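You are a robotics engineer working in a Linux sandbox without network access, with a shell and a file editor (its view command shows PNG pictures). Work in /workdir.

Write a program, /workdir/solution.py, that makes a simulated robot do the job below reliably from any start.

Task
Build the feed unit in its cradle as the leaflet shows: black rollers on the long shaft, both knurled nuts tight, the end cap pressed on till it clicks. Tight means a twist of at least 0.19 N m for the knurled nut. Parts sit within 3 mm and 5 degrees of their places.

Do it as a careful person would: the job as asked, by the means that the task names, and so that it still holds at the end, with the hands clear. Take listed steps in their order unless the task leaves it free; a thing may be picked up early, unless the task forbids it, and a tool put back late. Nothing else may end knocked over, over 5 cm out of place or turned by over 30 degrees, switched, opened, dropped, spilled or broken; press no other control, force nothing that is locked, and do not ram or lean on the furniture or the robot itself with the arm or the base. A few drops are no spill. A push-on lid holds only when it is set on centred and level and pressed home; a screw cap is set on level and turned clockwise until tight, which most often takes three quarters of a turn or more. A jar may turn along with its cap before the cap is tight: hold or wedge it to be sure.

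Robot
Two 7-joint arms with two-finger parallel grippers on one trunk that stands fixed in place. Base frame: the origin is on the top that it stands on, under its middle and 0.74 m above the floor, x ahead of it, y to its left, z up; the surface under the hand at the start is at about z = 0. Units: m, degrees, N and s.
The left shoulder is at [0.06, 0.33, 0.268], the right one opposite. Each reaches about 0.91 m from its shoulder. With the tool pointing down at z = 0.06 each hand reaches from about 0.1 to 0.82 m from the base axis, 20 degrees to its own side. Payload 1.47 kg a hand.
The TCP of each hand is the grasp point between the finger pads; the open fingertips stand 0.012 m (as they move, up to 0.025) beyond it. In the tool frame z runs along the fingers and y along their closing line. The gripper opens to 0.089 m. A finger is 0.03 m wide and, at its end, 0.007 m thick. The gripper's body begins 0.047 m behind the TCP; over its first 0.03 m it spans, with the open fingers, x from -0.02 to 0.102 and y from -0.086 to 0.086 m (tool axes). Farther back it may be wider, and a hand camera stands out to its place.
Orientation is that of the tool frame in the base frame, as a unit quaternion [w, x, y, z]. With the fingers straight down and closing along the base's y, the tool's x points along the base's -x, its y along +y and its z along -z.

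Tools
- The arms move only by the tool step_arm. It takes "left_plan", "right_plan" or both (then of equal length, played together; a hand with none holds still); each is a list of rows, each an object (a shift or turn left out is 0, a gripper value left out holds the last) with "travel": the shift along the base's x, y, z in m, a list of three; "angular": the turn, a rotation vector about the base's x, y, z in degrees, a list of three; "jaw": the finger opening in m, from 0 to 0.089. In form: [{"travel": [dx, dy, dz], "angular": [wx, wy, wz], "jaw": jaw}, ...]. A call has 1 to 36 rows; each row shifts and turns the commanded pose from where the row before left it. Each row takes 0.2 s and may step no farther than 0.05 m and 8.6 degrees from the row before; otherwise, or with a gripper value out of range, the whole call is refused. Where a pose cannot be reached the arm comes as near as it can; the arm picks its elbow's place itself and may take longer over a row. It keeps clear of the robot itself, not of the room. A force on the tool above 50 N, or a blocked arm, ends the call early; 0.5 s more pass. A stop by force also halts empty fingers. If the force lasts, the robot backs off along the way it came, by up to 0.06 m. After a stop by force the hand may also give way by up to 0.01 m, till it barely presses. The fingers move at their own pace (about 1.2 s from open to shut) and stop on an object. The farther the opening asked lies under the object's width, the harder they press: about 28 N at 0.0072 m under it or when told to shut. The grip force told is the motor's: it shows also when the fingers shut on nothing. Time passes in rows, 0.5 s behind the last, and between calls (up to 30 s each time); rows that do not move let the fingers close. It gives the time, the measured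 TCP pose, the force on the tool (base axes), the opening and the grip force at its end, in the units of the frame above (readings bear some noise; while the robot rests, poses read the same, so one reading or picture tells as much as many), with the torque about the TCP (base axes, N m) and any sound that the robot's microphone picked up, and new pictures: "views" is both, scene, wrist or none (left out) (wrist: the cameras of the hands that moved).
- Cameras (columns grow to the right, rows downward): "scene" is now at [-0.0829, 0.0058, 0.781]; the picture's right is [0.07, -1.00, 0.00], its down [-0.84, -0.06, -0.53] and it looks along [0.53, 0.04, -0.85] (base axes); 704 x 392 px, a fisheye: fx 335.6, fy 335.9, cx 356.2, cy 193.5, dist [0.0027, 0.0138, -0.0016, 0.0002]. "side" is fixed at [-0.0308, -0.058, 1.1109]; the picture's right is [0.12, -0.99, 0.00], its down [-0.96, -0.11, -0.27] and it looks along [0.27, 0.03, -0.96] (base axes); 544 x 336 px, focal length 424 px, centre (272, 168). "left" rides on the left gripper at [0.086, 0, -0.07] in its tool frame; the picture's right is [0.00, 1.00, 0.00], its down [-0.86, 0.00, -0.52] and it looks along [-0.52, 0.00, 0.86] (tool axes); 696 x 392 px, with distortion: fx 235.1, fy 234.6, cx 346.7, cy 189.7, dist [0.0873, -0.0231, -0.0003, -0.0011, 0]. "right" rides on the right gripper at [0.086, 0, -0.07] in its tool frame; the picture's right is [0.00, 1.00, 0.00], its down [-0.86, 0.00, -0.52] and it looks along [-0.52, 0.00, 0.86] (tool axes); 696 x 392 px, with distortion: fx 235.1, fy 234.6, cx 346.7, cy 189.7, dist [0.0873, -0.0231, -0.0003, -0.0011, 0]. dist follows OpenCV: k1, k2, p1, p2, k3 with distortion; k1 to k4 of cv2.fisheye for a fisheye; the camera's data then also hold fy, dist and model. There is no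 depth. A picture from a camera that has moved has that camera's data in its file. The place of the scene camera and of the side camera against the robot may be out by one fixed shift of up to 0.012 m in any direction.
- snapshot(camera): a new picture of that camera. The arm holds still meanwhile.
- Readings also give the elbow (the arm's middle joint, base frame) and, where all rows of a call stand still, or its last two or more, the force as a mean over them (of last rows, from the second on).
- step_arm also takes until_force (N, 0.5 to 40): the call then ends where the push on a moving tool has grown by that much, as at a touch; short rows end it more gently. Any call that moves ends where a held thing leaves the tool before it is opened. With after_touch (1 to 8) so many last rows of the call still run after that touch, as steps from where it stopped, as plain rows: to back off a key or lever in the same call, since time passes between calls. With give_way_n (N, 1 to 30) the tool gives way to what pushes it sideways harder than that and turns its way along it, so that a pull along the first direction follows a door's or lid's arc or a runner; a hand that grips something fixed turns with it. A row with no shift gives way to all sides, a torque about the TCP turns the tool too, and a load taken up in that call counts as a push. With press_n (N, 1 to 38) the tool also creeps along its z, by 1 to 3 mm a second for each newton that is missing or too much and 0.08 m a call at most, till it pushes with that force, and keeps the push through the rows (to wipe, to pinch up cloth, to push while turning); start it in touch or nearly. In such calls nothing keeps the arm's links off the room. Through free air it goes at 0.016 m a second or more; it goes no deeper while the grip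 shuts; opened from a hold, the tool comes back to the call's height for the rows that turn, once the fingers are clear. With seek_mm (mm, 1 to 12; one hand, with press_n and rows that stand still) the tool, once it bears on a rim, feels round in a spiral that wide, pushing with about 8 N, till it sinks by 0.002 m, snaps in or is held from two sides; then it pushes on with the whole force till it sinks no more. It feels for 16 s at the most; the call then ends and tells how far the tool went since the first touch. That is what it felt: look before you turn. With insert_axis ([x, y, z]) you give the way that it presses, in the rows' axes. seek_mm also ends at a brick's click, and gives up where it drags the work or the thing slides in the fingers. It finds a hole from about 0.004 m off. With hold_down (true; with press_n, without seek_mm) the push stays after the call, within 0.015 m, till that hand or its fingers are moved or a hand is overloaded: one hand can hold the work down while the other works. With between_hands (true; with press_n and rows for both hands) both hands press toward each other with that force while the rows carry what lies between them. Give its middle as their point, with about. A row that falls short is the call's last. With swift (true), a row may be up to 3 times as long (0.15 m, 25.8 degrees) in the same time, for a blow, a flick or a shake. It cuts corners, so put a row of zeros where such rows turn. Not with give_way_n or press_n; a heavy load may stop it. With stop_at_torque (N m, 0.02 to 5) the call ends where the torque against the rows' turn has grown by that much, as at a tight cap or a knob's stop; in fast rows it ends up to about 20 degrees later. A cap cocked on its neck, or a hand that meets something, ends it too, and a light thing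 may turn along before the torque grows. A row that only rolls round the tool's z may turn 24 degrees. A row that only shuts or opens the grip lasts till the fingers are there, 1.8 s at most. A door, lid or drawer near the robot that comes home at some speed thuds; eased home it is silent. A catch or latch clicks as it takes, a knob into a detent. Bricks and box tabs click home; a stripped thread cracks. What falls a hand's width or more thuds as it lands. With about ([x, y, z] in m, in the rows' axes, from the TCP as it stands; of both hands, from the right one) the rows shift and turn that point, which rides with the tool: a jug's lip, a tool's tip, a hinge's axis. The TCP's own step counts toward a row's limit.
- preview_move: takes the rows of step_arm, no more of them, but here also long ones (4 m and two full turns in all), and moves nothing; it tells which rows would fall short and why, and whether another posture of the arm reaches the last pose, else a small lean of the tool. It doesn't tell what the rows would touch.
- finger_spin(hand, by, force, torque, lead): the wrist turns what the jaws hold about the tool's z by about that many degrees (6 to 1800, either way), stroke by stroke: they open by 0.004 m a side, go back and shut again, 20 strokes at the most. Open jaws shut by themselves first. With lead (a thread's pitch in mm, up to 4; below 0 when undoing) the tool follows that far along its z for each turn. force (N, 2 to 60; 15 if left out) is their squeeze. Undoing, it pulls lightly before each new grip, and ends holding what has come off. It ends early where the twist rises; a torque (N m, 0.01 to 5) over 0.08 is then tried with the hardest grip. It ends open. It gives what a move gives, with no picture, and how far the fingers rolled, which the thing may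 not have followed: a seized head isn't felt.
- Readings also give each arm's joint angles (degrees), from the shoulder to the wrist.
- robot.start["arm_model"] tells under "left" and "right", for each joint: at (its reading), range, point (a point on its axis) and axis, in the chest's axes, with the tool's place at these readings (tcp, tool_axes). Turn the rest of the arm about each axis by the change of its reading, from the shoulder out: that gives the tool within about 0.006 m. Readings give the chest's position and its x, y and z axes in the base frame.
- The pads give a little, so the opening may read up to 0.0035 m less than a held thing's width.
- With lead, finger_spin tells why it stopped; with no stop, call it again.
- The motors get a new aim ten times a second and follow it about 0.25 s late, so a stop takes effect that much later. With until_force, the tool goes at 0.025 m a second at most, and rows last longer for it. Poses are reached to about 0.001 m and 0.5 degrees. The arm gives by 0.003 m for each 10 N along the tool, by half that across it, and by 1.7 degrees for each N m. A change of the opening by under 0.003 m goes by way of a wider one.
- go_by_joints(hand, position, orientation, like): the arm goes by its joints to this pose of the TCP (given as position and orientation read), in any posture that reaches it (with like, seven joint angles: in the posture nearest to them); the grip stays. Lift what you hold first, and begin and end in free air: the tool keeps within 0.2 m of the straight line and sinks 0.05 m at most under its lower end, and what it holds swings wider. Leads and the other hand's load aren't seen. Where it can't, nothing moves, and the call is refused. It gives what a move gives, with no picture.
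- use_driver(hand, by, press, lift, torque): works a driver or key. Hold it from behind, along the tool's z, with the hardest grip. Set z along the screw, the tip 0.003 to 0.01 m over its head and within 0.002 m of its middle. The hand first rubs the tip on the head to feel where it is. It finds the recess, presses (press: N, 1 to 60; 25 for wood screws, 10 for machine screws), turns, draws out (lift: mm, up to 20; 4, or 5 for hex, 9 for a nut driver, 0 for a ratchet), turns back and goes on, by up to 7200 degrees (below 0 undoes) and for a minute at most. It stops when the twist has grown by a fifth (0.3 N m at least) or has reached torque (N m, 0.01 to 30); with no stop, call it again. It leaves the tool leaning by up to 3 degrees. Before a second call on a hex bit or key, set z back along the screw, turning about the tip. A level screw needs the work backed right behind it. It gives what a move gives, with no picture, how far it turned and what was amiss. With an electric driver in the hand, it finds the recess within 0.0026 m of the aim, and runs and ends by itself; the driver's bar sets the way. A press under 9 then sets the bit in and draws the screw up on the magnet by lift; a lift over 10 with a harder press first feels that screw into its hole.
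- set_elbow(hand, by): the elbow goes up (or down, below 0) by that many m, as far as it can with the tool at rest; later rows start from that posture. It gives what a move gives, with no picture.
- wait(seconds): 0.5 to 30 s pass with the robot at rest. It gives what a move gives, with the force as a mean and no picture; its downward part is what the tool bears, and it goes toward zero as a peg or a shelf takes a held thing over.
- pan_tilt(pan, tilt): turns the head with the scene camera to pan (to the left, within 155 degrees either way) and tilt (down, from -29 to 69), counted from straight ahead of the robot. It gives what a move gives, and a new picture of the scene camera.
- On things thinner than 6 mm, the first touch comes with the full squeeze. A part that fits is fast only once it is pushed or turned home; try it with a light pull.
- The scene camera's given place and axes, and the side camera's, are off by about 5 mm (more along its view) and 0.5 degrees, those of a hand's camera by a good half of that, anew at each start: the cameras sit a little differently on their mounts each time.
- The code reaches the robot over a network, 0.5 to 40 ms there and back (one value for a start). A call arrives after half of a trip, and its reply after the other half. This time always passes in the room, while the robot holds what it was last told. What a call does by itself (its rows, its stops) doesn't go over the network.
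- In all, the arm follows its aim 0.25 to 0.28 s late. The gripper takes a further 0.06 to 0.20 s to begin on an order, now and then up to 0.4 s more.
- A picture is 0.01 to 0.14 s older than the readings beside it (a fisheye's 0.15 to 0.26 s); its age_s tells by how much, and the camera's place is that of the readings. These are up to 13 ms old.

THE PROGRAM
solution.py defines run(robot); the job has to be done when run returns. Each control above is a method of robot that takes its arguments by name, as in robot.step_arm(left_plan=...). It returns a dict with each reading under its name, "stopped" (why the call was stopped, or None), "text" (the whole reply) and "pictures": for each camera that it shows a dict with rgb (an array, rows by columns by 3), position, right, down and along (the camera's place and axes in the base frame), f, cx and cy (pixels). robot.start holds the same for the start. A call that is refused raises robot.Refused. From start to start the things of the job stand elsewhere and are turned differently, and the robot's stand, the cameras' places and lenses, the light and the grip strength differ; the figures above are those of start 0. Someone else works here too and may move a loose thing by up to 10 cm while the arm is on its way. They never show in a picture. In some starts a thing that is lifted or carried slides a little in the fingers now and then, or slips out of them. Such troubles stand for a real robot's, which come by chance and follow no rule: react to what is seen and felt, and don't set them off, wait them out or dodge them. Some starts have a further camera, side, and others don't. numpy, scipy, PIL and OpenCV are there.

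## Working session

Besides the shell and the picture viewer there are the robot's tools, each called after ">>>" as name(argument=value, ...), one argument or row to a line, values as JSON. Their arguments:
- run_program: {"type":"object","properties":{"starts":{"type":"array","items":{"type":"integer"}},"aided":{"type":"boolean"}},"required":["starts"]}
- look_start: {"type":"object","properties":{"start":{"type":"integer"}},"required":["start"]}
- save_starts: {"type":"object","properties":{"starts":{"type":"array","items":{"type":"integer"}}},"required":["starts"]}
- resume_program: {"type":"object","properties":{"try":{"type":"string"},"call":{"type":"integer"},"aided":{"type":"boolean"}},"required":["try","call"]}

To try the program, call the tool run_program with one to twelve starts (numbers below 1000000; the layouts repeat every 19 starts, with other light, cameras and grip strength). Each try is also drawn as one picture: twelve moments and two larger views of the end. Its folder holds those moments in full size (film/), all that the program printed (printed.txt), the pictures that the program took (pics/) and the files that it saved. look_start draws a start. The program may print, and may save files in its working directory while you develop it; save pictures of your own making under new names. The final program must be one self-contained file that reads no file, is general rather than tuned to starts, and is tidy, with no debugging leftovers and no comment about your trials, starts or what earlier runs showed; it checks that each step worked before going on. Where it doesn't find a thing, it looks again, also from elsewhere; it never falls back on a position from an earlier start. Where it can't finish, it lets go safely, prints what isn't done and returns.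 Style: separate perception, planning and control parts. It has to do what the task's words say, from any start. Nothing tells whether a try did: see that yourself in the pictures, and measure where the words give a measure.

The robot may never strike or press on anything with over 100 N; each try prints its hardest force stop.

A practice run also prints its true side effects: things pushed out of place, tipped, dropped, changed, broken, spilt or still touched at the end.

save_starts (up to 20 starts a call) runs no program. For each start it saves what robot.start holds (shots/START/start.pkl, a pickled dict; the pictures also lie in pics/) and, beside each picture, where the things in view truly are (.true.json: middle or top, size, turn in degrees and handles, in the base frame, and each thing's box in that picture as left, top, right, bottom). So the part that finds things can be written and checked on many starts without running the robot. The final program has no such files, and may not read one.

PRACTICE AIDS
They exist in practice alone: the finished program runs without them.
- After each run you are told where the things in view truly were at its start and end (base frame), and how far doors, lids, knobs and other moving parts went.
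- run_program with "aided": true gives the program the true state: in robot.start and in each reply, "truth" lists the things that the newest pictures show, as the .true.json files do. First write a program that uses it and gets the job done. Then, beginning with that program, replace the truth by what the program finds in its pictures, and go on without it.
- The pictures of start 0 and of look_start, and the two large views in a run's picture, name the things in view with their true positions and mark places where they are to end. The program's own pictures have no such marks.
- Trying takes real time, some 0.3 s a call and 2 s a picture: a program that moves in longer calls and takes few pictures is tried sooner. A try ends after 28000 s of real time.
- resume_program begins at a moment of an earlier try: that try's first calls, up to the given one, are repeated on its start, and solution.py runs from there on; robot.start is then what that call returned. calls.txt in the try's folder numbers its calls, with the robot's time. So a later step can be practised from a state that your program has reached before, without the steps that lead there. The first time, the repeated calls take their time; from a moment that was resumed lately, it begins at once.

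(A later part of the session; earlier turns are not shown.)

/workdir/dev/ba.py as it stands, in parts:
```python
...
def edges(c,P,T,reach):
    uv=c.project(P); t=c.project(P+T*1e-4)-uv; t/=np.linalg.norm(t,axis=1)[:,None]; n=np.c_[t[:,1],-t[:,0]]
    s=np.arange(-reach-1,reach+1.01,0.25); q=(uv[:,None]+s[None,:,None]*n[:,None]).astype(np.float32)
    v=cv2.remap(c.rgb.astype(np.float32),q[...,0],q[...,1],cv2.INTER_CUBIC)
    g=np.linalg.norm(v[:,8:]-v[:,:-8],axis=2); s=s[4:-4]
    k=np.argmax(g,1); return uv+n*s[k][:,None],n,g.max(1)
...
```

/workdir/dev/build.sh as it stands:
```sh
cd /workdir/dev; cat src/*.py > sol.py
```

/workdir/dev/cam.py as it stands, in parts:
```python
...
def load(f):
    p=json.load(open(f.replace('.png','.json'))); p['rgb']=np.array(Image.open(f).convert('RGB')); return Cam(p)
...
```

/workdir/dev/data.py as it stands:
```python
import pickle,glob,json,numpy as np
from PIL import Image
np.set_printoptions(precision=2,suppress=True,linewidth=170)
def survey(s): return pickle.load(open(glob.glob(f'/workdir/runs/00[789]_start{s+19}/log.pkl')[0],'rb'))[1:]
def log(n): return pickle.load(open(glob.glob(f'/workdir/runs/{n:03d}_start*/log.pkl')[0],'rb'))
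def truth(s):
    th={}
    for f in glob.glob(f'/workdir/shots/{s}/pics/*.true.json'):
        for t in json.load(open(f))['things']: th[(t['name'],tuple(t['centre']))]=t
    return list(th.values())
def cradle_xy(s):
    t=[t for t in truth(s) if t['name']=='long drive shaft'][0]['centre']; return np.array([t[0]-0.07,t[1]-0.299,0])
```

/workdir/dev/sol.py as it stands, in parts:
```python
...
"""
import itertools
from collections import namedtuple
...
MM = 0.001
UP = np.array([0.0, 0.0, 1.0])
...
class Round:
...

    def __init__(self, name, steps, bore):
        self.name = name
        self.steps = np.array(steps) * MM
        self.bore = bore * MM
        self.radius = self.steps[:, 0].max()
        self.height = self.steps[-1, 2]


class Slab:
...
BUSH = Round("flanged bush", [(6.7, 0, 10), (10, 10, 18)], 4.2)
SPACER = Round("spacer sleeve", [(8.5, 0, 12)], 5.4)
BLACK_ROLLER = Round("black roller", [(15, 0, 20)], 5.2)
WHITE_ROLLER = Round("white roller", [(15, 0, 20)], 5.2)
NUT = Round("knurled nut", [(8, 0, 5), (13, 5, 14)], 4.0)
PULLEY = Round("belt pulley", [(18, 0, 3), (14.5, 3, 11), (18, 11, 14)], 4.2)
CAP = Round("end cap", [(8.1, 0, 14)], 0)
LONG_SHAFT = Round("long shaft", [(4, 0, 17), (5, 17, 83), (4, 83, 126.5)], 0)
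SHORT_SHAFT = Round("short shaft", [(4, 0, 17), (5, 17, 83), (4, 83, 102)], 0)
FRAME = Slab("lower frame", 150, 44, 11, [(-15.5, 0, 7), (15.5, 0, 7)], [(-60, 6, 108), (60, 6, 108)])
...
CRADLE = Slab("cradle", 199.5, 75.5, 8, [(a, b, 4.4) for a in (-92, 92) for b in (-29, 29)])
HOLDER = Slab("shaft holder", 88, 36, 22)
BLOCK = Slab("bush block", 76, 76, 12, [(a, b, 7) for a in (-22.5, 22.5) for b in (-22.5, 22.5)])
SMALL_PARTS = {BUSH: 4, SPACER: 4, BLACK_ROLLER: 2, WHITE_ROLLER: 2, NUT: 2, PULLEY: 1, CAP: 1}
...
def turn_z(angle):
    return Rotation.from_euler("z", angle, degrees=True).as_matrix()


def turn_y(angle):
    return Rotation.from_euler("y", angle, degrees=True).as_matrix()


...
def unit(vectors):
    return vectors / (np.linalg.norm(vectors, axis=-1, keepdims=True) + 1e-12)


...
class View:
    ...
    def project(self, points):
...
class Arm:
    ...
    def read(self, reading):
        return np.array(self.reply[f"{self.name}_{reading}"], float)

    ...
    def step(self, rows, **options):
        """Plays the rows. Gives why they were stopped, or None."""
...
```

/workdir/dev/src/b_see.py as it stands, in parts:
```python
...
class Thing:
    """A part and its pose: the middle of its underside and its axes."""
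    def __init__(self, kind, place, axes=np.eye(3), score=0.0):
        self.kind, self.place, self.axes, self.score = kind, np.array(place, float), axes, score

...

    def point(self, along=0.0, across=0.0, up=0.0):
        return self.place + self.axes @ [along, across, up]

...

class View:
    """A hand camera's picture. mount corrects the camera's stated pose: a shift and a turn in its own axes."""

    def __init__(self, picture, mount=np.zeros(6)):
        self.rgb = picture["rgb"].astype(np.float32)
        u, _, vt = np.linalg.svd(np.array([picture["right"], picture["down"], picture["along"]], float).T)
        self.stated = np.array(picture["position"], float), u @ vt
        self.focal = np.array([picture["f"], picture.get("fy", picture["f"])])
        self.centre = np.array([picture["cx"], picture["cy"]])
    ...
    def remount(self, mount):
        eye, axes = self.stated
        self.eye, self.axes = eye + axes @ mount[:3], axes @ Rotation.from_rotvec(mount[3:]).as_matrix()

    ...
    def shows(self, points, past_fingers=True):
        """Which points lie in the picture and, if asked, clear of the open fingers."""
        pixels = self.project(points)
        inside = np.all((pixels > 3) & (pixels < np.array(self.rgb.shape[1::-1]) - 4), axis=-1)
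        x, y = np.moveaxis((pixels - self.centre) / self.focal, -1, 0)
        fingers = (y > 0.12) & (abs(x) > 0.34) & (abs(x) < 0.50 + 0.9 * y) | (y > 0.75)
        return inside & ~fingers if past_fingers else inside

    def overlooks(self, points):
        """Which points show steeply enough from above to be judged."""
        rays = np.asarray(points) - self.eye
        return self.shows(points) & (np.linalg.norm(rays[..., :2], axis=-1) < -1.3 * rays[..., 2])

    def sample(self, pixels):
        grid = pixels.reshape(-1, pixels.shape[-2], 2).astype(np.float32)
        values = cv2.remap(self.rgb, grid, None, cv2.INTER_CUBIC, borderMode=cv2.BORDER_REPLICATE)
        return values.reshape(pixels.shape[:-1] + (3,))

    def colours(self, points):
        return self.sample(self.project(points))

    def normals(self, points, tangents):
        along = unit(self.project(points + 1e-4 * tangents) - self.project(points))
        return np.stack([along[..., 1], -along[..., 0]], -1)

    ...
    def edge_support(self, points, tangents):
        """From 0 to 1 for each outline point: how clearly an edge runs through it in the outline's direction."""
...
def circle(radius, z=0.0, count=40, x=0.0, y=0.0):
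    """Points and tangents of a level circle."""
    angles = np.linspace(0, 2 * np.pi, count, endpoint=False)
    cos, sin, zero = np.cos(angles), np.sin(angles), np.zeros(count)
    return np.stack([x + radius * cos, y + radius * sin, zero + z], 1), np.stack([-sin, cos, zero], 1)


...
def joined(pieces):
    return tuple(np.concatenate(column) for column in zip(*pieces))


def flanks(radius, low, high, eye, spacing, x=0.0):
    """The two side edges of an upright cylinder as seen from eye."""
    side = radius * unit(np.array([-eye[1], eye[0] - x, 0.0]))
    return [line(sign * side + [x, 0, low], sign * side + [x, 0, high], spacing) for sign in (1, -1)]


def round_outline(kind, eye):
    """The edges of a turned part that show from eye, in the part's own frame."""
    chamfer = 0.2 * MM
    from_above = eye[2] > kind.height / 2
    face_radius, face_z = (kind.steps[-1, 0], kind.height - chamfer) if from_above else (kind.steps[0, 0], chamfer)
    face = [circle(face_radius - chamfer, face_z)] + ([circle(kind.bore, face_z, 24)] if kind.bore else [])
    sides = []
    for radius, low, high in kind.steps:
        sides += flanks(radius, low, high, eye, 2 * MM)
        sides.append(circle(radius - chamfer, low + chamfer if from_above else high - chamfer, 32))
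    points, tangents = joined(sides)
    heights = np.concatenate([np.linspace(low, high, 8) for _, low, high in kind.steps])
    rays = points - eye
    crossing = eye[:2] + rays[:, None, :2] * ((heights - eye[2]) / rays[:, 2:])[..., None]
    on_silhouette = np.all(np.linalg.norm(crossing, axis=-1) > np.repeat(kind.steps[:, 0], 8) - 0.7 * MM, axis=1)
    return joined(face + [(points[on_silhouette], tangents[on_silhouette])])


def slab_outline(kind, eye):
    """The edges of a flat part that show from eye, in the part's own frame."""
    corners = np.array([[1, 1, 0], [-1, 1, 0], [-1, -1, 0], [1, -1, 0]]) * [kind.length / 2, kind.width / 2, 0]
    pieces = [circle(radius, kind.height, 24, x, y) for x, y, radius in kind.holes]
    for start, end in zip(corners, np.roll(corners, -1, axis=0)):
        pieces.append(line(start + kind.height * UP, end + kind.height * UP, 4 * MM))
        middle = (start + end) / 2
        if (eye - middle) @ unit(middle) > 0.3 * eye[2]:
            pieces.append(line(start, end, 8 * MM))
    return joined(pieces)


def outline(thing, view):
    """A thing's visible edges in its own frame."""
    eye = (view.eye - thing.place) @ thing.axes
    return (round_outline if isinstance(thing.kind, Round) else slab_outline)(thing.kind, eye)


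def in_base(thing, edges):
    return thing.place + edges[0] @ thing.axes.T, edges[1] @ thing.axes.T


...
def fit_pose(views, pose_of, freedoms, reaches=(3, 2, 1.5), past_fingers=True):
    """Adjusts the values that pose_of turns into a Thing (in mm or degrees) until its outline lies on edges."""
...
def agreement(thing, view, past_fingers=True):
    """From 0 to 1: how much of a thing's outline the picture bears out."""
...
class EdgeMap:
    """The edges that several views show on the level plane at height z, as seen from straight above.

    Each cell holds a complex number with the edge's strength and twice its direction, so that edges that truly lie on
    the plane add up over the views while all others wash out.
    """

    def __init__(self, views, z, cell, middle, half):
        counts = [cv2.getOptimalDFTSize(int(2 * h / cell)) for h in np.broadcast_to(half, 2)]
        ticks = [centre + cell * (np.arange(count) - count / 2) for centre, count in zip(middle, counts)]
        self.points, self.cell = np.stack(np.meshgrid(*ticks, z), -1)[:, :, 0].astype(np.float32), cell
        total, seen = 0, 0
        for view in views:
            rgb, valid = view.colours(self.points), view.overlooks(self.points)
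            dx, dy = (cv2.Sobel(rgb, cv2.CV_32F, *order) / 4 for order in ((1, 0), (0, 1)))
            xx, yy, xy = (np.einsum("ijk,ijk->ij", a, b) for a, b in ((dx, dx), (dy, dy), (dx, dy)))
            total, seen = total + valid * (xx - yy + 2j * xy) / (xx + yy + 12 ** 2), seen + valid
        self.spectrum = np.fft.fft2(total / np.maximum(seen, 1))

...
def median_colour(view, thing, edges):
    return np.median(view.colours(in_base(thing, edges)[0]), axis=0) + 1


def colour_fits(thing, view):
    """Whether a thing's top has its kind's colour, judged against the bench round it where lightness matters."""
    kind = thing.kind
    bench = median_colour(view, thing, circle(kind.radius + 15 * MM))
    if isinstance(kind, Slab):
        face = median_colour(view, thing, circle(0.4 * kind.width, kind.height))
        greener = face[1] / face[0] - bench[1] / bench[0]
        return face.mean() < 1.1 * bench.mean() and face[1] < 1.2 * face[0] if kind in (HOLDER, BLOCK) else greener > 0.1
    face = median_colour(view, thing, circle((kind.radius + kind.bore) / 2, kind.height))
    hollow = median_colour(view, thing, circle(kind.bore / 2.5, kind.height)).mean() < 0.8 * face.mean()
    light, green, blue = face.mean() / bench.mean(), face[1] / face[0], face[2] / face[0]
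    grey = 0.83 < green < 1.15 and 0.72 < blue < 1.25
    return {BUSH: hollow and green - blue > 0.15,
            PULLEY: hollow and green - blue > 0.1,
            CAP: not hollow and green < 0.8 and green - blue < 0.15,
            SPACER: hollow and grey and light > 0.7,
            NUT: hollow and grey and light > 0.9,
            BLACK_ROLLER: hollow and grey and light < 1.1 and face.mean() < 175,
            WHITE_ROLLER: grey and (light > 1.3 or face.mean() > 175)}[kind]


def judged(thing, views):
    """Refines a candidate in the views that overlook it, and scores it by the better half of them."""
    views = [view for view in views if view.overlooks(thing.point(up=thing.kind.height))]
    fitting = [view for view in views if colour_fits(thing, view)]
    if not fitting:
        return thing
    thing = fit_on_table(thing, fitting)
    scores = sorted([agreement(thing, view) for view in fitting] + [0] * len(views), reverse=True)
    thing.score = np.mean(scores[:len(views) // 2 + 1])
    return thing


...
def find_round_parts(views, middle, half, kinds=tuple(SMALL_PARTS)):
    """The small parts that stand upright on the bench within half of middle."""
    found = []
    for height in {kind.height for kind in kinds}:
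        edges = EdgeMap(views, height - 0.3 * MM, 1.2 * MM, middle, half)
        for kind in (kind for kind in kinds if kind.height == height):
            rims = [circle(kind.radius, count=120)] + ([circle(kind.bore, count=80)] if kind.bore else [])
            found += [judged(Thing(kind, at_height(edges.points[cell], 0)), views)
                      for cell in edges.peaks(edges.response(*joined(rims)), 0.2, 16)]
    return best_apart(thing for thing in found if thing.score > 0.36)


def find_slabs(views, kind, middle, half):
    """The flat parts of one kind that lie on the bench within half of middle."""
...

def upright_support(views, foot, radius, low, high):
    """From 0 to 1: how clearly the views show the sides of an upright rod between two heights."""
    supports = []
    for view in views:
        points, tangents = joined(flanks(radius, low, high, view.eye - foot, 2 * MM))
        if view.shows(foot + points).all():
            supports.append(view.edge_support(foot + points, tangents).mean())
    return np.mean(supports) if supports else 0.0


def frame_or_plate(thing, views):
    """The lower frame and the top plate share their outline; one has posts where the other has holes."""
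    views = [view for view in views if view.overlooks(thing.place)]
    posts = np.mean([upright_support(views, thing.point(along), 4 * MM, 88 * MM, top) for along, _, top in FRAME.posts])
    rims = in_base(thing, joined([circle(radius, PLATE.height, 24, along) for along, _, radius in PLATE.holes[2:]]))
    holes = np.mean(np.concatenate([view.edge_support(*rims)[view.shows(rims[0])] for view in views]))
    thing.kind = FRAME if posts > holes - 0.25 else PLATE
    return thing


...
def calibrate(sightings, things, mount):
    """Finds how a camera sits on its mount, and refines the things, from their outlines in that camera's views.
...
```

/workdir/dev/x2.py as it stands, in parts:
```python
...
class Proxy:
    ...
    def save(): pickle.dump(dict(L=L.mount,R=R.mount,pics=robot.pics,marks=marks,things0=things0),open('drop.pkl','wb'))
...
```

```bash
cd /workdir/dev; python3 - <<'E'
import re
s=open('src/b_see.py').read()
a=s.index("def round_outline"); b=s.index("def slab_outline")
s=s[:a]+'''def round_outline(kind, eye):
    """The edges of a turned part that show from eye, in the part's own frame."""
    points, tangents = joined([rims(kind)] + [edge for step in kind.steps for edge in flanks(*step, eye, 2 * MM)])
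    rays = unit(eye - points) + 1e-9
    radius, low, high = (kind.steps + 0.5 * MM * np.array([-1, 1, -1])).T[..., None]
    square, mixed = np.sum(rays[:, :2] ** 2, axis=1), np.sum(rays[:, :2] * points[:, :2], axis=1)
    root = np.sqrt(np.maximum(mixed ** 2 - square * (np.sum(points[:, :2] ** 2, axis=1) - radius ** 2), 0))
    ends = (np.array([low, high]) - points[:, 2]) / rays[:, 2]
    enters = np.maximum(np.maximum((-mixed - root) / square, ends.min(axis=0)), 0)
    visible = np.all(np.minimum((root - mixed) / square, ends.max(axis=0)) <= enters, axis=0)
    return points[visible], tangents[visible]


@functools.lru_cache(maxsize=None)
def rims(kind):
    """The round edges of a turned part: its bore's mouths and its outer corners."""
    chamfer = 0.2 * MM
    pieces = [circle(kind.bore, z, 24) for z in kind.mouths]
    radii = np.r_[0, kind.steps[:, 0], 0]
    for below, above, (radius, low, high) in zip(radii, radii[2:], kind.steps):
        pieces += [circle(radius - chamfer, z, 36)
                   for z, next_radius in ((low + chamfer, below), (high - chamfer, above)) if next_radius < radius]
    return joined(pieces)


'''+s[b:]
s=s.replace("rims = [circle(kind.radius, count=120)] + ([circle(kind.bore, count=80)] if kind.bore else [])","face = [circle(kind.radius, count=120)] + [circle(kind.bore, count=80)] * (kind.height in kind.mouths)").replace("joined(rims)), 0.2","joined(face)), 0.2")
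s=s.replace("    rims = in_base","    mouths = in_base").replace("view.edge_support(*rims)[view.shows(rims[0])]","view.edge_support(*mouths)[view.shows(mouths[0])]")
a=s.index("    face = median_colour(view, thing, circle((kind.radius + kind.bore)"); b=s.index("    light, green, blue")
s=s[:a]+'''    face = median_colour(view, thing, circle((kind.radius + kind.bore) / 2, kind.height))
    hollow = median_colour(view, thing, circle(kind.bore / 2.5, kind.height)).mean() < 0.8 * face.mean()
'''+s[b:]
open('src/b_see.py','w').write(s)
s=open('src/a_head.py').read()
s=s.replace("import itertools","import functools\nimport itertools").replace("def __init__(self, name, steps, bore):","def __init__(self, name, steps, bore=0.0, open_ends=2):").replace("        self.height = self.steps[-1, 2]\n","        self.height = self.steps[-1, 2]\n        self.mouths = [0.0, self.height][:open_ends if bore else 0]\n")
s=s.replace('[(8.1, 0, 14)], 0)','[(8.1, 0, 14)], 4.1, open_ends=1)').replace("126.5)], 0)","126.5)])").replace("102)], 0)","102)])")
open('src/a_head.py','w').write(s)
E
sh build.sh
cat >> data.py <<'E'
def drop(s): return pickle.load(open(f'/workdir/runs/011_start{s}/drop.pkl','rb'))
def pic(d,n):
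    f=glob.glob(f'/workdir/runs/{d}/pics/{n:03d}_*.png')[0]; j=json.load(open(f[:-3]+'json')); j['rgb']=np.array(Image.open(f).convert('RGB')); return j
E
cat > t_cal.py <<'E'
from sol import *
from data import *
import time,sys
E=[]
for s in (13,0,4,8,10,11,14,12,7):
    D=drop(s); P=D['pics'][1:17]; P=[p for p in P if p[2]['position'][2]>0.225 and abs(p[2]['position'][2]-0.28)>0.02]
    VS={h:[View(p[2],D[h[0].upper()]) for p in P if p[1]==h] for h in ('right','left')}; V=VS['right']+VS['left']
    cr=find_slabs(V,CRADLE,cradle_xy(s),0.05)[0]
    R=find_round_parts(V,cr.place,(0.33,0.42)); S=find_slabs(V,BLOCK,cr.place,(0.33,0.42))+[t for t in (frame_or_plate(t,V) for t in find_slabs(V,FRAME,cr.place,(0.33,0.42)))]
    row=[]; t0=time.time()
    for h,vs in VS.items():
        m0=D[h[0].upper()]
        for things in ([cr],[cr]+S,[cr]+S+R):
            for v in vs: v.remount(m0)
            sg=[(v,i,t) for v in vs for i,t in enumerate(things) if v.overlooks(t.place) and agreement(t,v)>0.3]
            m,T=calibrate(sg,things,m0)
            # TCP point in camera frame
            c=np.array([0,0.025,0.127]); d=(m[:3]+np.cross(m[3:],c))*1000
            row.append(np.r_[(T[0].place-cradle_xy(s))[:2]*1000,d[:2]])
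    E.append(row); print(s,len(V),[sum(t.kind is k for t in R) for k in SMALL_PARTS],'%.2f'%min(t.score for t in R),*[np.round(r,1) for r in row],round(time.time()-t0),flush=True)
print(np.sqrt(np.mean(np.array(E)[...,:2]**2,0)).T)
E
python3 t_cal.py
```

```text
13 16 [4, 4, 2, 2, 2, 1, 1] 0.40 [0.2 0.7 2.2 0.9] [0.2 0.7 2.4 0.7] [0.2 0.8 2.4 1.1] [ 0.3 -0.2 -2.  -1.4] [ 0.3 -0.2 -2.1 -1.5] [ 0.3 -0.2 -2.1 -1.4] 3
0 16 [4, 4, 2, 2, 2, 1, 2] 0.51 [-0.4 -0.3  1.3  1.5] [-0.3 -0.3  1.6  1.1] [-0.4 -0.3  1.8  1.4] [ 0.2 -0.3  1.1  2.8] [ 0.2 -0.3  1.1  2.8] [ 0.2 -0.3  1.   3. ] 3
4 16 [4, 4, 2, 2, 3, 1, 2] 0.36 [ 0.7 -0.3 -2.9  1.1] [ 0.7 -0.3 -2.6  0.7] [ 0.7 -0.3 -2.7  1.2] [ 0.2 -0.4 -1.2  3.3] [ 0.2 -0.4 -1.3  2.9] [ 0.2 -0.4 -1.2  3. ] 3
8 16 [4, 4, 2, 2, 1, 1, 2] 0.41 [ 0.7  1.  -2.3 -1. ] [ 0.8  1.1 -2.2 -1.2] [ 0.8  1.1 -2.1 -1.1] [ 0.4  0.2 -1.6 -3.2] [ 0.4  0.3 -1.8 -3.2] [ 0.5  0.2 -1.7 -3.2] 2
10 16 [4, 4, 2, 2, 2, 1, 2] 0.49 [0.4 0.4 0.2 1.2] [0.4 0.4 0.4 1.1] [0.4 0.5 0.6 0.8] [ 0.6 -0.3 -0.2  2.1] [ 0.6 -0.3 -0.2  2.1] [ 0.6 -0.3 -0.1  2.1] 3
11 16 [4, 4, 2, 2, 2, 1, 2] 0.47 [-0.2 -0.2 -0.8  1.9] [-0.1 -0.2 -0.7  1.5] [-0.2 -0.2 -0.5  1.8] [ 0.3 -0.1  0.2  5.3] [ 0.4 -0.   0.2  4.8] [ 0.3 -0.   0.1  4.9] 3
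14 16 [4, 4, 2, 2, 2, 1, 2] 0.44 [ 0.6  0.2  2.  -1.2] [ 0.6  0.3  2.2 -1.4] [ 0.6  0.3  2.3 -1.3] [-0.   0.3  0.3 -1.5] [-0.   0.3  0.1 -1.6] [-0.   0.3  0.2 -1.4] 3
12 13 [4, 4, 2, 2, 2, 1, 2] 0.49 [ 0.   0.6 -0.2 -1.3] [ 0.   0.6 -0.4 -1.5] [ 0.   0.5 -0.4 -1.3] [-0.3 -0.2  4.4  2.2] [-0.3 -0.2  4.4  1.9] [-0.3 -0.2  4.4  2.2] 3
7 16 [4, 4, 2, 2, 2, 1, 1] 0.51 [-0.1 -0.3 -1.9 -1.2] [-0.1 -0.3 -1.6 -1.8] [-0.1 -0.3 -1.6 -1.5] [ 0.5  0.1 -0.1  1. ] [ 0.5  0.3 -0.4  0.3] [ 0.5  0.3 -0.5  0.8] 3
[[0.45 0.45 0.46 0.35 0.36 0.37]
 [0.52 0.53 0.54 0.25 0.27 0.26]]
```

```bash
cd /workdir/dev; cat > t_show.py <<'E'
from sol import *
from data import *
tiles=[]
for s in (0,4,8,10,11,14,12,7):
    D=drop(s)
    for m in D['marks']:
        if m[0]=='close' and ('roller' not in m[3]['name'] or m[3]['centre'][2]>0.02) and not ('sleeve' in m[3]['name'] and m[3]['centre'][2]<0.01):
            row=[]
            for p in D['pics']:
                if m[1]<p[0]<=m[2]:
                    v=View(p[2],D[p[1][0].upper()]); c=v.project(np.array(m[3]['centre'])); k=220 if 'shaft' in m[3]['name'] else 70
                    row.append(cv2.resize(cv2.getRectSubPix(p[2]['rgb'],(k,k),tuple(map(float,c))),(120,120),interpolation=cv2.INTER_CUBIC)[::-1,::-1])
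            r=np.hstack(row+[np.zeros((120,6,3),np.uint8)]); cv2.putText(r,f"{s} {m[3]['tilt']}",(2,12),0,0.45,(255,255,0)); tiles.append(r)
    print(s,[(m[1][:9],np.round(m[2][:2],2).tolist()) for m in D['marks'] if m[0]=='drop' and m[1] in('knurled nut','end cap','belt pulley')])
while len(tiles)%4: tiles.append(tiles[0]*0)
Image.fromarray(np.vstack([np.hstack(tiles[i:i+4]) for i in range(0,len(tiles),4)])).save('../pics/m.png')
E
python3 t_show.py
```

```text
0 [('knurled n', [0.32, -0.02]), ('end cap', [0.32, -0.02])]
4 [('knurled n', [0.32, -0.03]), ('belt pull', [0.32, -0.03])]
8 [('knurled n', [0.32, -0.02]), ('end cap', [0.32, -0.02])]
10 [('knurled n', [0.32, -0.03]), ('belt pull', [0.33, -0.03])]
11 [('knurled n', [0.32, -0.03]), ('end cap', [0.32, -0.03])]
14 [('knurled n', [0.32, -0.03]), ('end cap', [0.32, -0.03])]
12 [('knurled n', [0.27, -0.07])]
7 [('knurled n', [0.32, -0.13]), ('belt pull', [0.32, -0.12])]
```

View /workdir/pics/m.png

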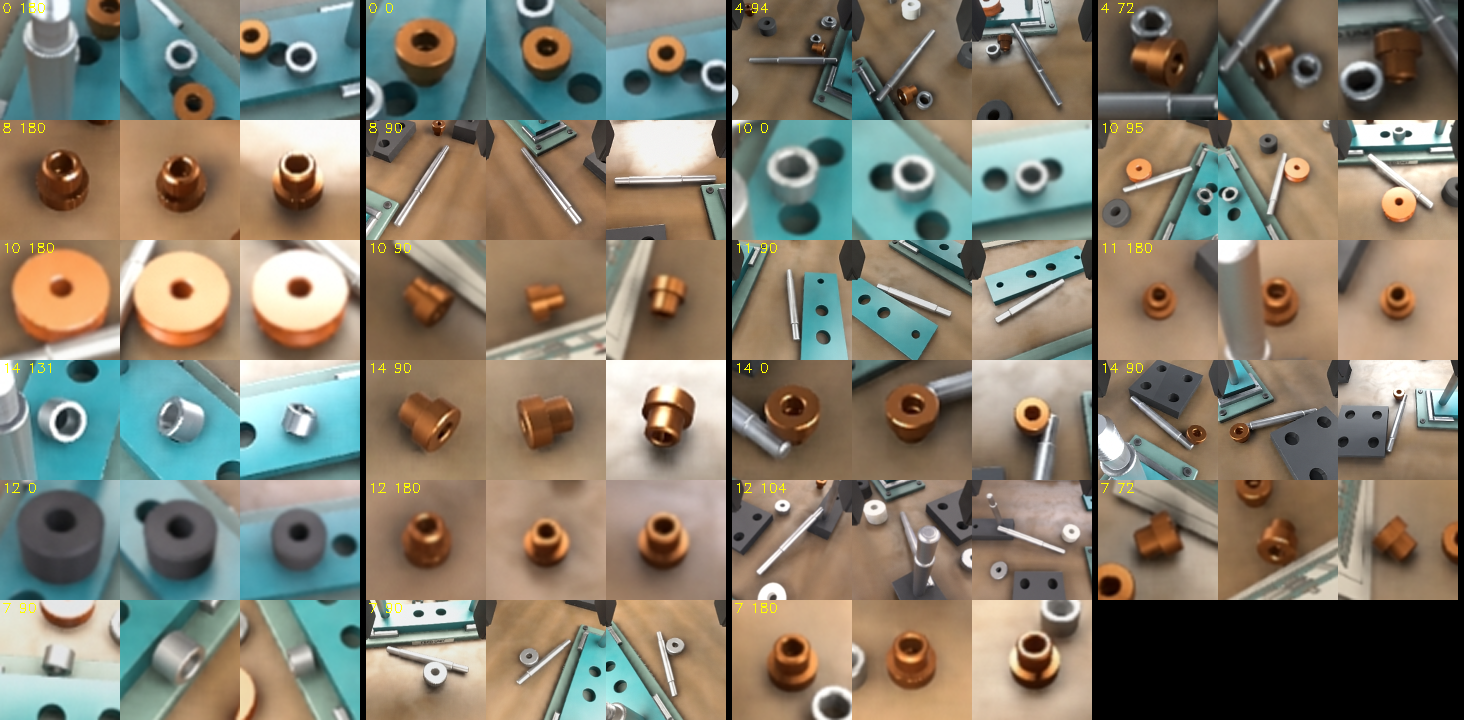

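```bash
cd /workdir/dev; python3 - <<'E'
s=open('src/b_see.py').read()
a=s.index("def colour_fits"); b=s.index("def judged")
s=s[:a]+'''def is_colour_of(kind, face, bench):
    """Whether a turned part of this kind could have that colour, judged against the bench where lightness matters."""
    light, green, blue = face.mean() / bench.mean(), face[1] / face[0], face[2] / face[0]
    grey = 0.83 < green < 1.15 and 0.72 < blue < 1.25
    return {BUSH: green < 0.85 and green - blue > 0.15,
            PULLEY: green - blue > 0.1,
            CAP: green < 0.8 and green - blue < 0.15,
            NUT: grey and light > 0.9,
            BLACK_ROLLER: grey and light < 1.1 and face.mean() < 175,
            WHITE_ROLLER: grey and (light > 1.3 or face.mean() > 175)}.get(kind, grey and light > 0.7)


def colour_fits(thing, view):
    """Whether the top of an upright thing has its kind's colour, and a dark bore where there should be one."""
    kind = thing.kind
    bench = median_colour(view, thing, circle(kind.radius + 15 * MM))
    if isinstance(kind, Slab):
        face = median_colour(view, thing, circle(0.4 * kind.width, kind.height))
        greener = face[1] / face[0] - bench[1] / bench[0]
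        return face.mean() < 1.1 * bench.mean() and face[1] < 1.2 * face[0] if kind in (HOLDER, BLOCK) else greener > 0.1
    face = median_colour(view, thing, circle((kind.radius + kind.bore) / 2, kind.height))
    hollow = median_colour(view, thing, circle(kind.bore / 2.5, kind.height)).mean() < 0.8 * face.mean()
    return is_colour_of(kind, face, bench) and (kind is WHITE_ROLLER or hollow == (kind.height in kind.mouths))


'''+s[b:]
a=s.index("def upright_support")
s=s[:a]+'''def directions(step, steepest=90):
    """Unit vectors about step degrees apart, up to steepest degrees above and below the level."""
    rises = np.linspace(-steepest, steepest, 1 + 2 * round(steepest / step))
    return [turn_z(yaw) @ turn_y(-rise)[:, 0] for rise in rises
            for yaw in np.linspace(0, 360, 1 + int(360 / step * np.cos(np.radians(rise))), endpoint=False)]


def outline_responses(things, view, middles):
    """How well the picture bears out each thing's outline (rows) when it is shifted to each of the middles."""
    centre = things[0].middle
    scale = min(1.0, 30 * np.linalg.norm(centre - view.eye) / (view.focal[0] * things[0].kind.size))
    pixels = np.round((view.project(middles) + 0.5) * scale - 0.5).astype(int)
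    shown, margin = view.shows(middles), 30
    if not shown.any():
        return 0, shown
    pixels = np.where(shown[:, None], pixels, pixels[shown][0])
    (left, top), (right, bottom) = pixels.min(axis=0), pixels.max(axis=0) + 2 * margin + 1
    field = cv2.resize(view.edge_field, None, fx=scale, fy=scale, interpolation=cv2.INTER_AREA)
    field = np.pad(field, ((margin, margin), (margin, margin), (0, 0)))[top:bottom, left:right]
    responses = []
    for thing in things:
        points, tangents = in_base(thing, outline(thing, view))
        x, y = view.normals(points, tangents).T
        columns, rows = np.clip(np.round((view.project(points) - view.project(centre)) * scale), -margin, margin).T
        stencil = np.zeros((2 * margin + 1, 2 * margin + 1, 2), np.float32)
        np.add.at(stencil, (margin + rows.astype(int), margin + columns.astype(int)), np.c_[x * x - y * y, 2 * x * y])
        response = cv2.matchTemplate(field, stencil / len(points), cv2.TM_CCORR)
        responses.append(response[pixels[:, 1] - top, pixels[:, 0] - left] * shown)
    return np.array(responses), shown


def likely_poses(kind, views, middles, floors, axes, count):
    """The best few poses of a turned part among these middles and axes. floors: the most it can rest on there."""
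    things = [Thing.tumbled(kind, middles.mean(axis=0), axis) for axis in axes]
    total, seen = map(sum, zip(*(outline_responses(things, view, middles) for view in views)))
    gaps = middles[:, 2] - np.array([thing.middle[2] - thing.extent()[0] for thing in things])[:, None]
    scores = total / (seen + 1) * ((gaps > -2.5 * MM) & (gaps < floors + 2.5 * MM))
    return [Thing.tumbled(kind, middles[scores[best].argmax()], axes[best], scores[best].max())
            for best in np.argsort(-scores.max(axis=1))[:count]]


def fit_tumbled(thing, views):
    """Refines the whole pose of a turned part, and marks it down for each view that shows another colour."""
    views = [view for view in views if view.shows(thing.middle)]
    if len(views) < 2:
        return Thing(thing.kind, thing.place, thing.axes)
    fitted = fit_pose(views, lambda v: Thing.tumbled(thing.kind, thing.middle + v[:3] * MM,
                                                     thing.axes @ [*v[3:] * MM, thing.kind.size / 2]), 5, (4, 3, 2, 1.5))
    radius, low, high = max(thing.kind.steps, key=lambda step: step[0])
    surface = joined([circle(0.8 * radius, z, 16) for z in np.linspace(low, high, 4)])
    around = Thing(None, fitted.middle), circle(thing.kind.size + 20 * MM)
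    coloured = [is_colour_of(thing.kind, median_colour(view, fitted, surface), 0.6 * median_colour(view, *around)
                             if thing.kind is not BLACK_ROLLER else median_colour(view, *around)) for view in views]
    fitted.score *= 0.6 + 0.4 * np.sqrt(np.mean(coloured))
    return fitted


'''+s[a:]
s=s.replace('''    def point(self, along=0.0''','''    @classmethod
    def tumbled(cls, kind, middle, axis, score=0.0):
        """A turned part given by its middle and the direction from its underside to its top."""
        axis = unit(np.asarray(axis))
        level = unit(np.cross(UP + [1e-6, 0, 0], axis))
        return cls(kind, middle - axis * kind.height / 2, np.c_[np.cross(level, axis), level, axis], score)

    @property
    def middle(self):
        return self.point(up=self.kind.height / 2)

    @property
    def lean(self):
        return np.degrees(np.arccos(np.clip(self.axes[2, 2], -1, 1)))

    def extent(self):
        """The heights of a turned part's lowest and highest points."""
        heights = self.place[2] + self.kind.steps[:, 1:] * self.axes[2, 2]
        spread = self.kind.steps[:, :1] * np.hypot(*self.axes[:2, 2])
        return (heights - spread).min(), (heights + spread).max()

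    def point(self, along=0.0''')
s=s.replace('''    def sample(self, pixels):''','''    @functools.cached_property
    def edge_field(self):
        field = edge_field(self.rgb)
        return np.dstack([field.real, field.imag])

    def sample(self, pixels):''')
s=s.replace('''class View:''','''def edge_field(rgb):
    """For each pixel a complex number: the strength of the edge there, from 0 to 1, at twice its normal's angle."""
    dx, dy = (cv2.Sobel(rgb, cv2.CV_32F, *order) / 4 for order in ((1, 0), (0, 1)))
    xx, yy, xy = (np.einsum("ijk,ijk->ij", a, b) for a, b in ((dx, dx), (dy, dy), (dx, dy)))
    return (xx - yy + 2j * xy) / (xx + yy + 12 ** 2)


class View:''')
a=s.index("            rgb, valid = view.colours"); b=s.index("        self.spectrum = ")
s=s[:a]+'''            valid = view.overlooks(self.points)
            total, seen = total + valid * edge_field(view.colours(self.points)), seen + valid
'''+s[b:]
s=s.replace('''    Each cell holds a complex number with the edge's strength and twice its direction, so that edges that truly lie on
    the plane add up over the views while all others wash out.''','''    Edges that truly lie on the plane add up over the views while all others wash out.''')
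open('src/b_see.py','w').write(s)
s=open('src/a_head.py').read()
s=s.replace("        self.mouths =","        self.size = max(self.height, 2 * self.radius)\n        self.mouths =")
open('src/a_head.py','w').write(s)
E
sh build.sh
cat > t_fall.py <<'E'
from sol import *
from data import *
import time,sys
K={'flanged bush':BUSH,'spacer sleeve':SPACER,'rubber roller':BLACK_ROLLER,'nylon roller':WHITE_ROLLER,'knurled nut':NUT,'belt pulley':PULLEY,'end cap':CAP,'long drive shaft':LONG_SHAFT,'short idler shaft':SHORT_SHAFT}
def box(c,half,cell,z0,z1):
    t=np.arange(-half,half,cell); return np.stack(np.meshgrid(c[0]+t,c[1]+t,np.arange(z0,z1,cell)),-1).reshape(-1,3)
rng=np.random.default_rng(0)
if __name__=='__main__':
  for s in map(int,sys.argv[1:]):
    D=drop(s)
    for m in D['marks']:
        if m[0]!='close': continue
        V=[View(p[2],D[p[1][0].upper()]) for p in D['pics'] if m[1]<p[0]<=m[2]]; k=K[m[3]['name']]; c=np.array(m[3]['centre']); t0=time.time()
        g=c+rng.normal(0,0.003,3); M=box(g,0.4*k.size+0.004,k.size/20,max(0.004,g[2]-0.012),g[2]+0.015)
        ax=directions(6,18) if k.size>0.05 else directions(15)
        C=likely_poses(k,V,M,0.03,ax,8); t1=time.time(); F=sorted((fit_tumbled(t,V) for t in C),key=lambda t:-t.score); b=F[0]
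        alt=[f.score for f in F if abs(f.axes[:,2]@b.axes[:,2]-1)>0.1 and (len(k.steps)>1 or k is CAP or abs(f.axes[:,2]@b.axes[:,2])<0.9)]
        print(s,k.name[:7],m[3]['tilt'],'%.0f'%b.lean,np.round((b.middle-c)*1000),'%.2f %.2f alt %.2f'%(C[0].score,b.score,max(alt,default=0)),'gap %.1f'%(b.extent()[0]*1000),'t %.1f %.1f'%(t1-t0,time.time()-t1),flush=True)
E
export OMP_NUM_THREADS=1; python3 t_fall.py 0 4 8 10 > /tmp/a & python3 t_fall.py 11 14 12 7 > /tmp/b; wait; cat /tmp/a /tmp/b
```

```text
0 spacer  180 179 [-1. -0.  1.] 0.46 0.52 alt 0.00 gap 20.4 t 1.0 0.1
0 black r 180 1 [-0.  0.  0.] 0.54 0.63 alt 0.00 gap -0.2 t 0.8 0.1
0 flanged 0 1 [-0.  0.  1.] 0.65 0.68 alt 0.00 gap 20.6 t 0.9 0.1
4 long sh 94 95 [-0.  1. -4.] 0.23 0.32 alt 0.30 gap -5.5 t 1.7 0.2
4 flanged 72 111 [ 2. -9.  7.] 0.29 0.32 alt 0.30 gap 3.8 t 0.9 0.1
4 black r 0 0 [ 1. -0. -0.] 0.48 0.55 alt 0.00 gap -0.6 t 0.8 0.1
4 spacer  0 178 [ 0. -0.  0.] 0.54 0.51 alt 0.00 gap 0.0 t 0.8 0.1
8 black r 0 2 [-0.  0.  0.] 0.45 0.55 alt 0.00 gap -0.4 t 0.8 0.1
8 spacer  0 0 [0. 0. 0.] 0.55 0.56 alt 0.00 gap 0.3 t 0.9 0.1
8 flanged 180 177 [0. 1. 0.] 0.38 0.42 alt 0.00 gap -0.0 t 0.9 0.1
8 long sh 90 90 [-1.  0.  4.] 0.26 0.35 alt 0.33 gap 4.3 t 1.7 0.2
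10 black r 0 1 [0. 0. 0.] 0.53 0.54 alt 0.00 gap 0.2 t 0.8 0.1
10 spacer  0 179 [-0.  1.  1.] 0.61 0.63 alt 0.00 gap 20.8 t 0.9 0.1
10 short s 95 96 [0. 0. 2.] 0.21 0.35 alt 0.35 gap 0.6 t 1.7 0.2
10 belt pu 180 0 [0. 0. 2.] 0.57 0.58 alt 0.54 gap 1.4 t 0.8 0.1
10 flanged 90 89 [-0. -0.  0.] 0.30 0.33 alt 0.28 gap 0.3 t 0.9 0.1
11 short s 90 95 [ 2. -0.  4.] 0.20 0.33 alt 0.32 gap 1.0 t 1.7 0.2
11 white r 180 0 [-1. -1. -0.] 0.57 0.64 alt 0.00 gap -0.2 t 0.8 0.1
11 spacer  0 0 [-0. -1.  0.] 0.59 0.59 alt 0.00 gap 0.3 t 0.8 0.1
11 flanged 180 179 [ 0. -0.  0.] 0.51 0.49 alt 0.38 gap 0.1 t 0.8 0.1
14 black r 0 1 [-0. -0. -0.] 0.48 0.55 alt 0.00 gap -0.6 t 0.8 0.1
14 spacer  131 131 [0. 0. 0.] 0.53 0.53 alt 0.00 gap 15.1 t 0.9 0.1
14 flanged 90 88 [-0.  0.  1.] 0.35 0.45 alt 0.27 gap 0.6 t 1.0 0.1
14 flanged 0 0 [ 0. -0.  0.] 0.47 0.51 alt 0.00 gap 0.4 t 0.9 0.1
14 short s 90 90 [-0.  0.  1.] 0.19 0.41 alt 0.37 gap 0.8 t 1.7 0.2
12 spacer  180 1 [-0.  1.  0.] 0.60 0.60 alt 0.00 gap 0.3 t 0.9 0.1
12 black r 0 179 [ 0.  0. -1.] 0.61 0.66 alt 0.00 gap 19.3 t 0.8 0.1
12 flanged 180 178 [ 0.  1. -0.] 0.48 0.49 alt 0.00 gap -0.5 t 0.9 0.1
12 long sh 104 104 [-0.  0.  1.] 0.22 0.41 alt 0.33 gap 0.0 t 1.7 0.2
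7 flanged 72 70 [1. 1. 1.] 0.34 0.39 alt 0.27 gap 0.9 t 0.9 0.1
7 spacer  90 87 [-1.  1.  0.] 0.36 0.39 alt 0.34 gap 8.4 t 0.9 0.1
7 short s 90 91 [-0.  0.  1.] 0.20 0.37 alt 0.21 gap 0.5 t 1.7 0.2
7 flanged 180 177 [-0. -1.  1.] 0.54 0.55 alt 0.00 gap 0.2 t 0.9 0.1
7 white r 180 1 [-0. -1.  0.] 0.57 0.60 alt 0.00 gap -0.1 t 0.8 0.1
```

```bash
cd /workdir/dev; python3 - <<'E'
s=open('src/b_see.py').read()
s=s.replace('''    def sample(self, pixels):''','''    @functools.cached_property
    def hues(self):
        """The same view with the brightness taken out, so that gleams and shadows make no edges."""
        view = copy.copy(self)
        view.__dict__.pop("edge_field", None)
        smooth = cv2.GaussianBlur(self.rgb, (0, 0), 0.6) + 8
        view.rgb = GAIN * smooth / smooth.sum(axis=-1, keepdims=True)
        return view

    def sample(self, pixels):''')
s=s.replace("outline_responses(things, view, middles) for view in views)))","outline_responses(things, view, middles) for view in with_hues(views))))")
s=s.replace("fitted = fit_pose(views, lambda v: Thing.tumbled","fitted = fit_pose(with_hues(views), lambda v: Thing.tumbled")
s=s.replace("def likely_poses","def with_hues(views):\n    return [view for view in views if MODE] + [view.hues for view in views]\n\n\ndef likely_poses")
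open('src/b_see.py','w').write(s)
E
sed -i 's/^import functools/import copy\nimport functools/' src/a_head.py; sh build.sh
sed -i 's/^import time,sys/import time,sys,os,sol; sol.GAIN=float(os.environ.get("G",300)); sol.MODE=int(os.environ.get("M",1))/; s/        if m\[0\]!=.close.: continue/        if m[0]!="close" or (m[3]["tilt"]%180==0 and not os.environ.get("ALL")): continue/' t_fall.py
sed -i "s/,'t %.1f %.1f'%(t1-t0,time.time()-t1)//" t_fall.py
export OMP_NUM_THREADS=1; M=0 python3 t_fall.py 0 4 8 10 11 14 12 7 > /tmp/a & M=1 python3 t_fall.py 0 4 8 10 11 14 12 7 > /tmp/b; wait; paste /tmp/a <(cut -d' ' -f3- /tmp/b)
```

```text
4 long sh 94 94 [-9. -5.  1.] 0.07 0.19 alt 0.15 gap 0.6	sh 94 89 [ 1.  1. -3.] 0.15 0.22 alt 0.20 gap -0.7
4 flanged 72 71 [-0. -0.  1.] 0.28 0.29 alt 0.23 gap 0.7	72 73 [ 0. -0.  1.] 0.32 0.29 alt 0.23 gap 0.5
8 long sh 90 92 [0. 0. 3.] 0.08 0.29 alt 0.27 gap 1.6	sh 90 90 [0. 0. 1.] 0.18 0.39 alt 0.30 gap 0.6
10 short s 95 86 [1. 2. 2.] 0.07 0.20 alt 0.18 gap 2.4	s 95 86 [1. 2. 2.] 0.16 0.26 alt 0.22 gap 2.4
10 flanged 90 88 [ 0. -0.  1.] 0.28 0.30 alt 0.21 gap 1.4	90 89 [ 0. -0.  1.] 0.33 0.31 alt 0.22 gap 0.7
11 short s 90 92 [-0.  2.  2.] 0.07 0.19 alt 0.10 gap 1.5	s 90 90 [ 0. -0.  1.] 0.17 0.31 alt 0.28 gap 0.6
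14 spacer  131 131 [0. 0. 0.] 0.35 0.35 alt 0.25 gap 15.1	 131 131 [0. 0. 0.] 0.50 0.44 alt 0.00 gap 15.1
14 flanged 90 88 [-0.  0.  0.] 0.31 0.36 alt 0.17 gap 0.5	90 88 [-0.  0.  1.] 0.37 0.40 alt 0.22 gap 0.6
14 short s 90 91 [1. 0. 1.] 0.07 0.22 alt 0.16 gap 0.9	s 90 90 [0. 0. 1.] 0.15 0.32 alt 0.28 gap 0.9
12 long sh 104 105 [-0.  0.  2.] 0.06 0.19 alt 0.19 gap 0.5	sh 104 104 [-0.  0.  1.] 0.16 0.29 alt 0.25 gap 0.1
7 flanged 72 71 [0. 1. 1.] 0.31 0.36 alt 0.22 gap 0.6	72 70 [1. 1. 1.] 0.37 0.37 alt 0.21 gap 0.7
7 spacer  90 108 [-1. -3.  6.] 0.16 0.17 alt 0.14 gap 12.9	 90 88 [-1.  1.  0.] 0.28 0.27 alt 0.22 gap 8.7
7 short s 90 90 [ 0. -0.  1.] 0.08 0.26 alt 0.25 gap 1.1	s 90 90 [ 0. -0.  1.] 0.17 0.31 alt 0.26 gap 0.8
```

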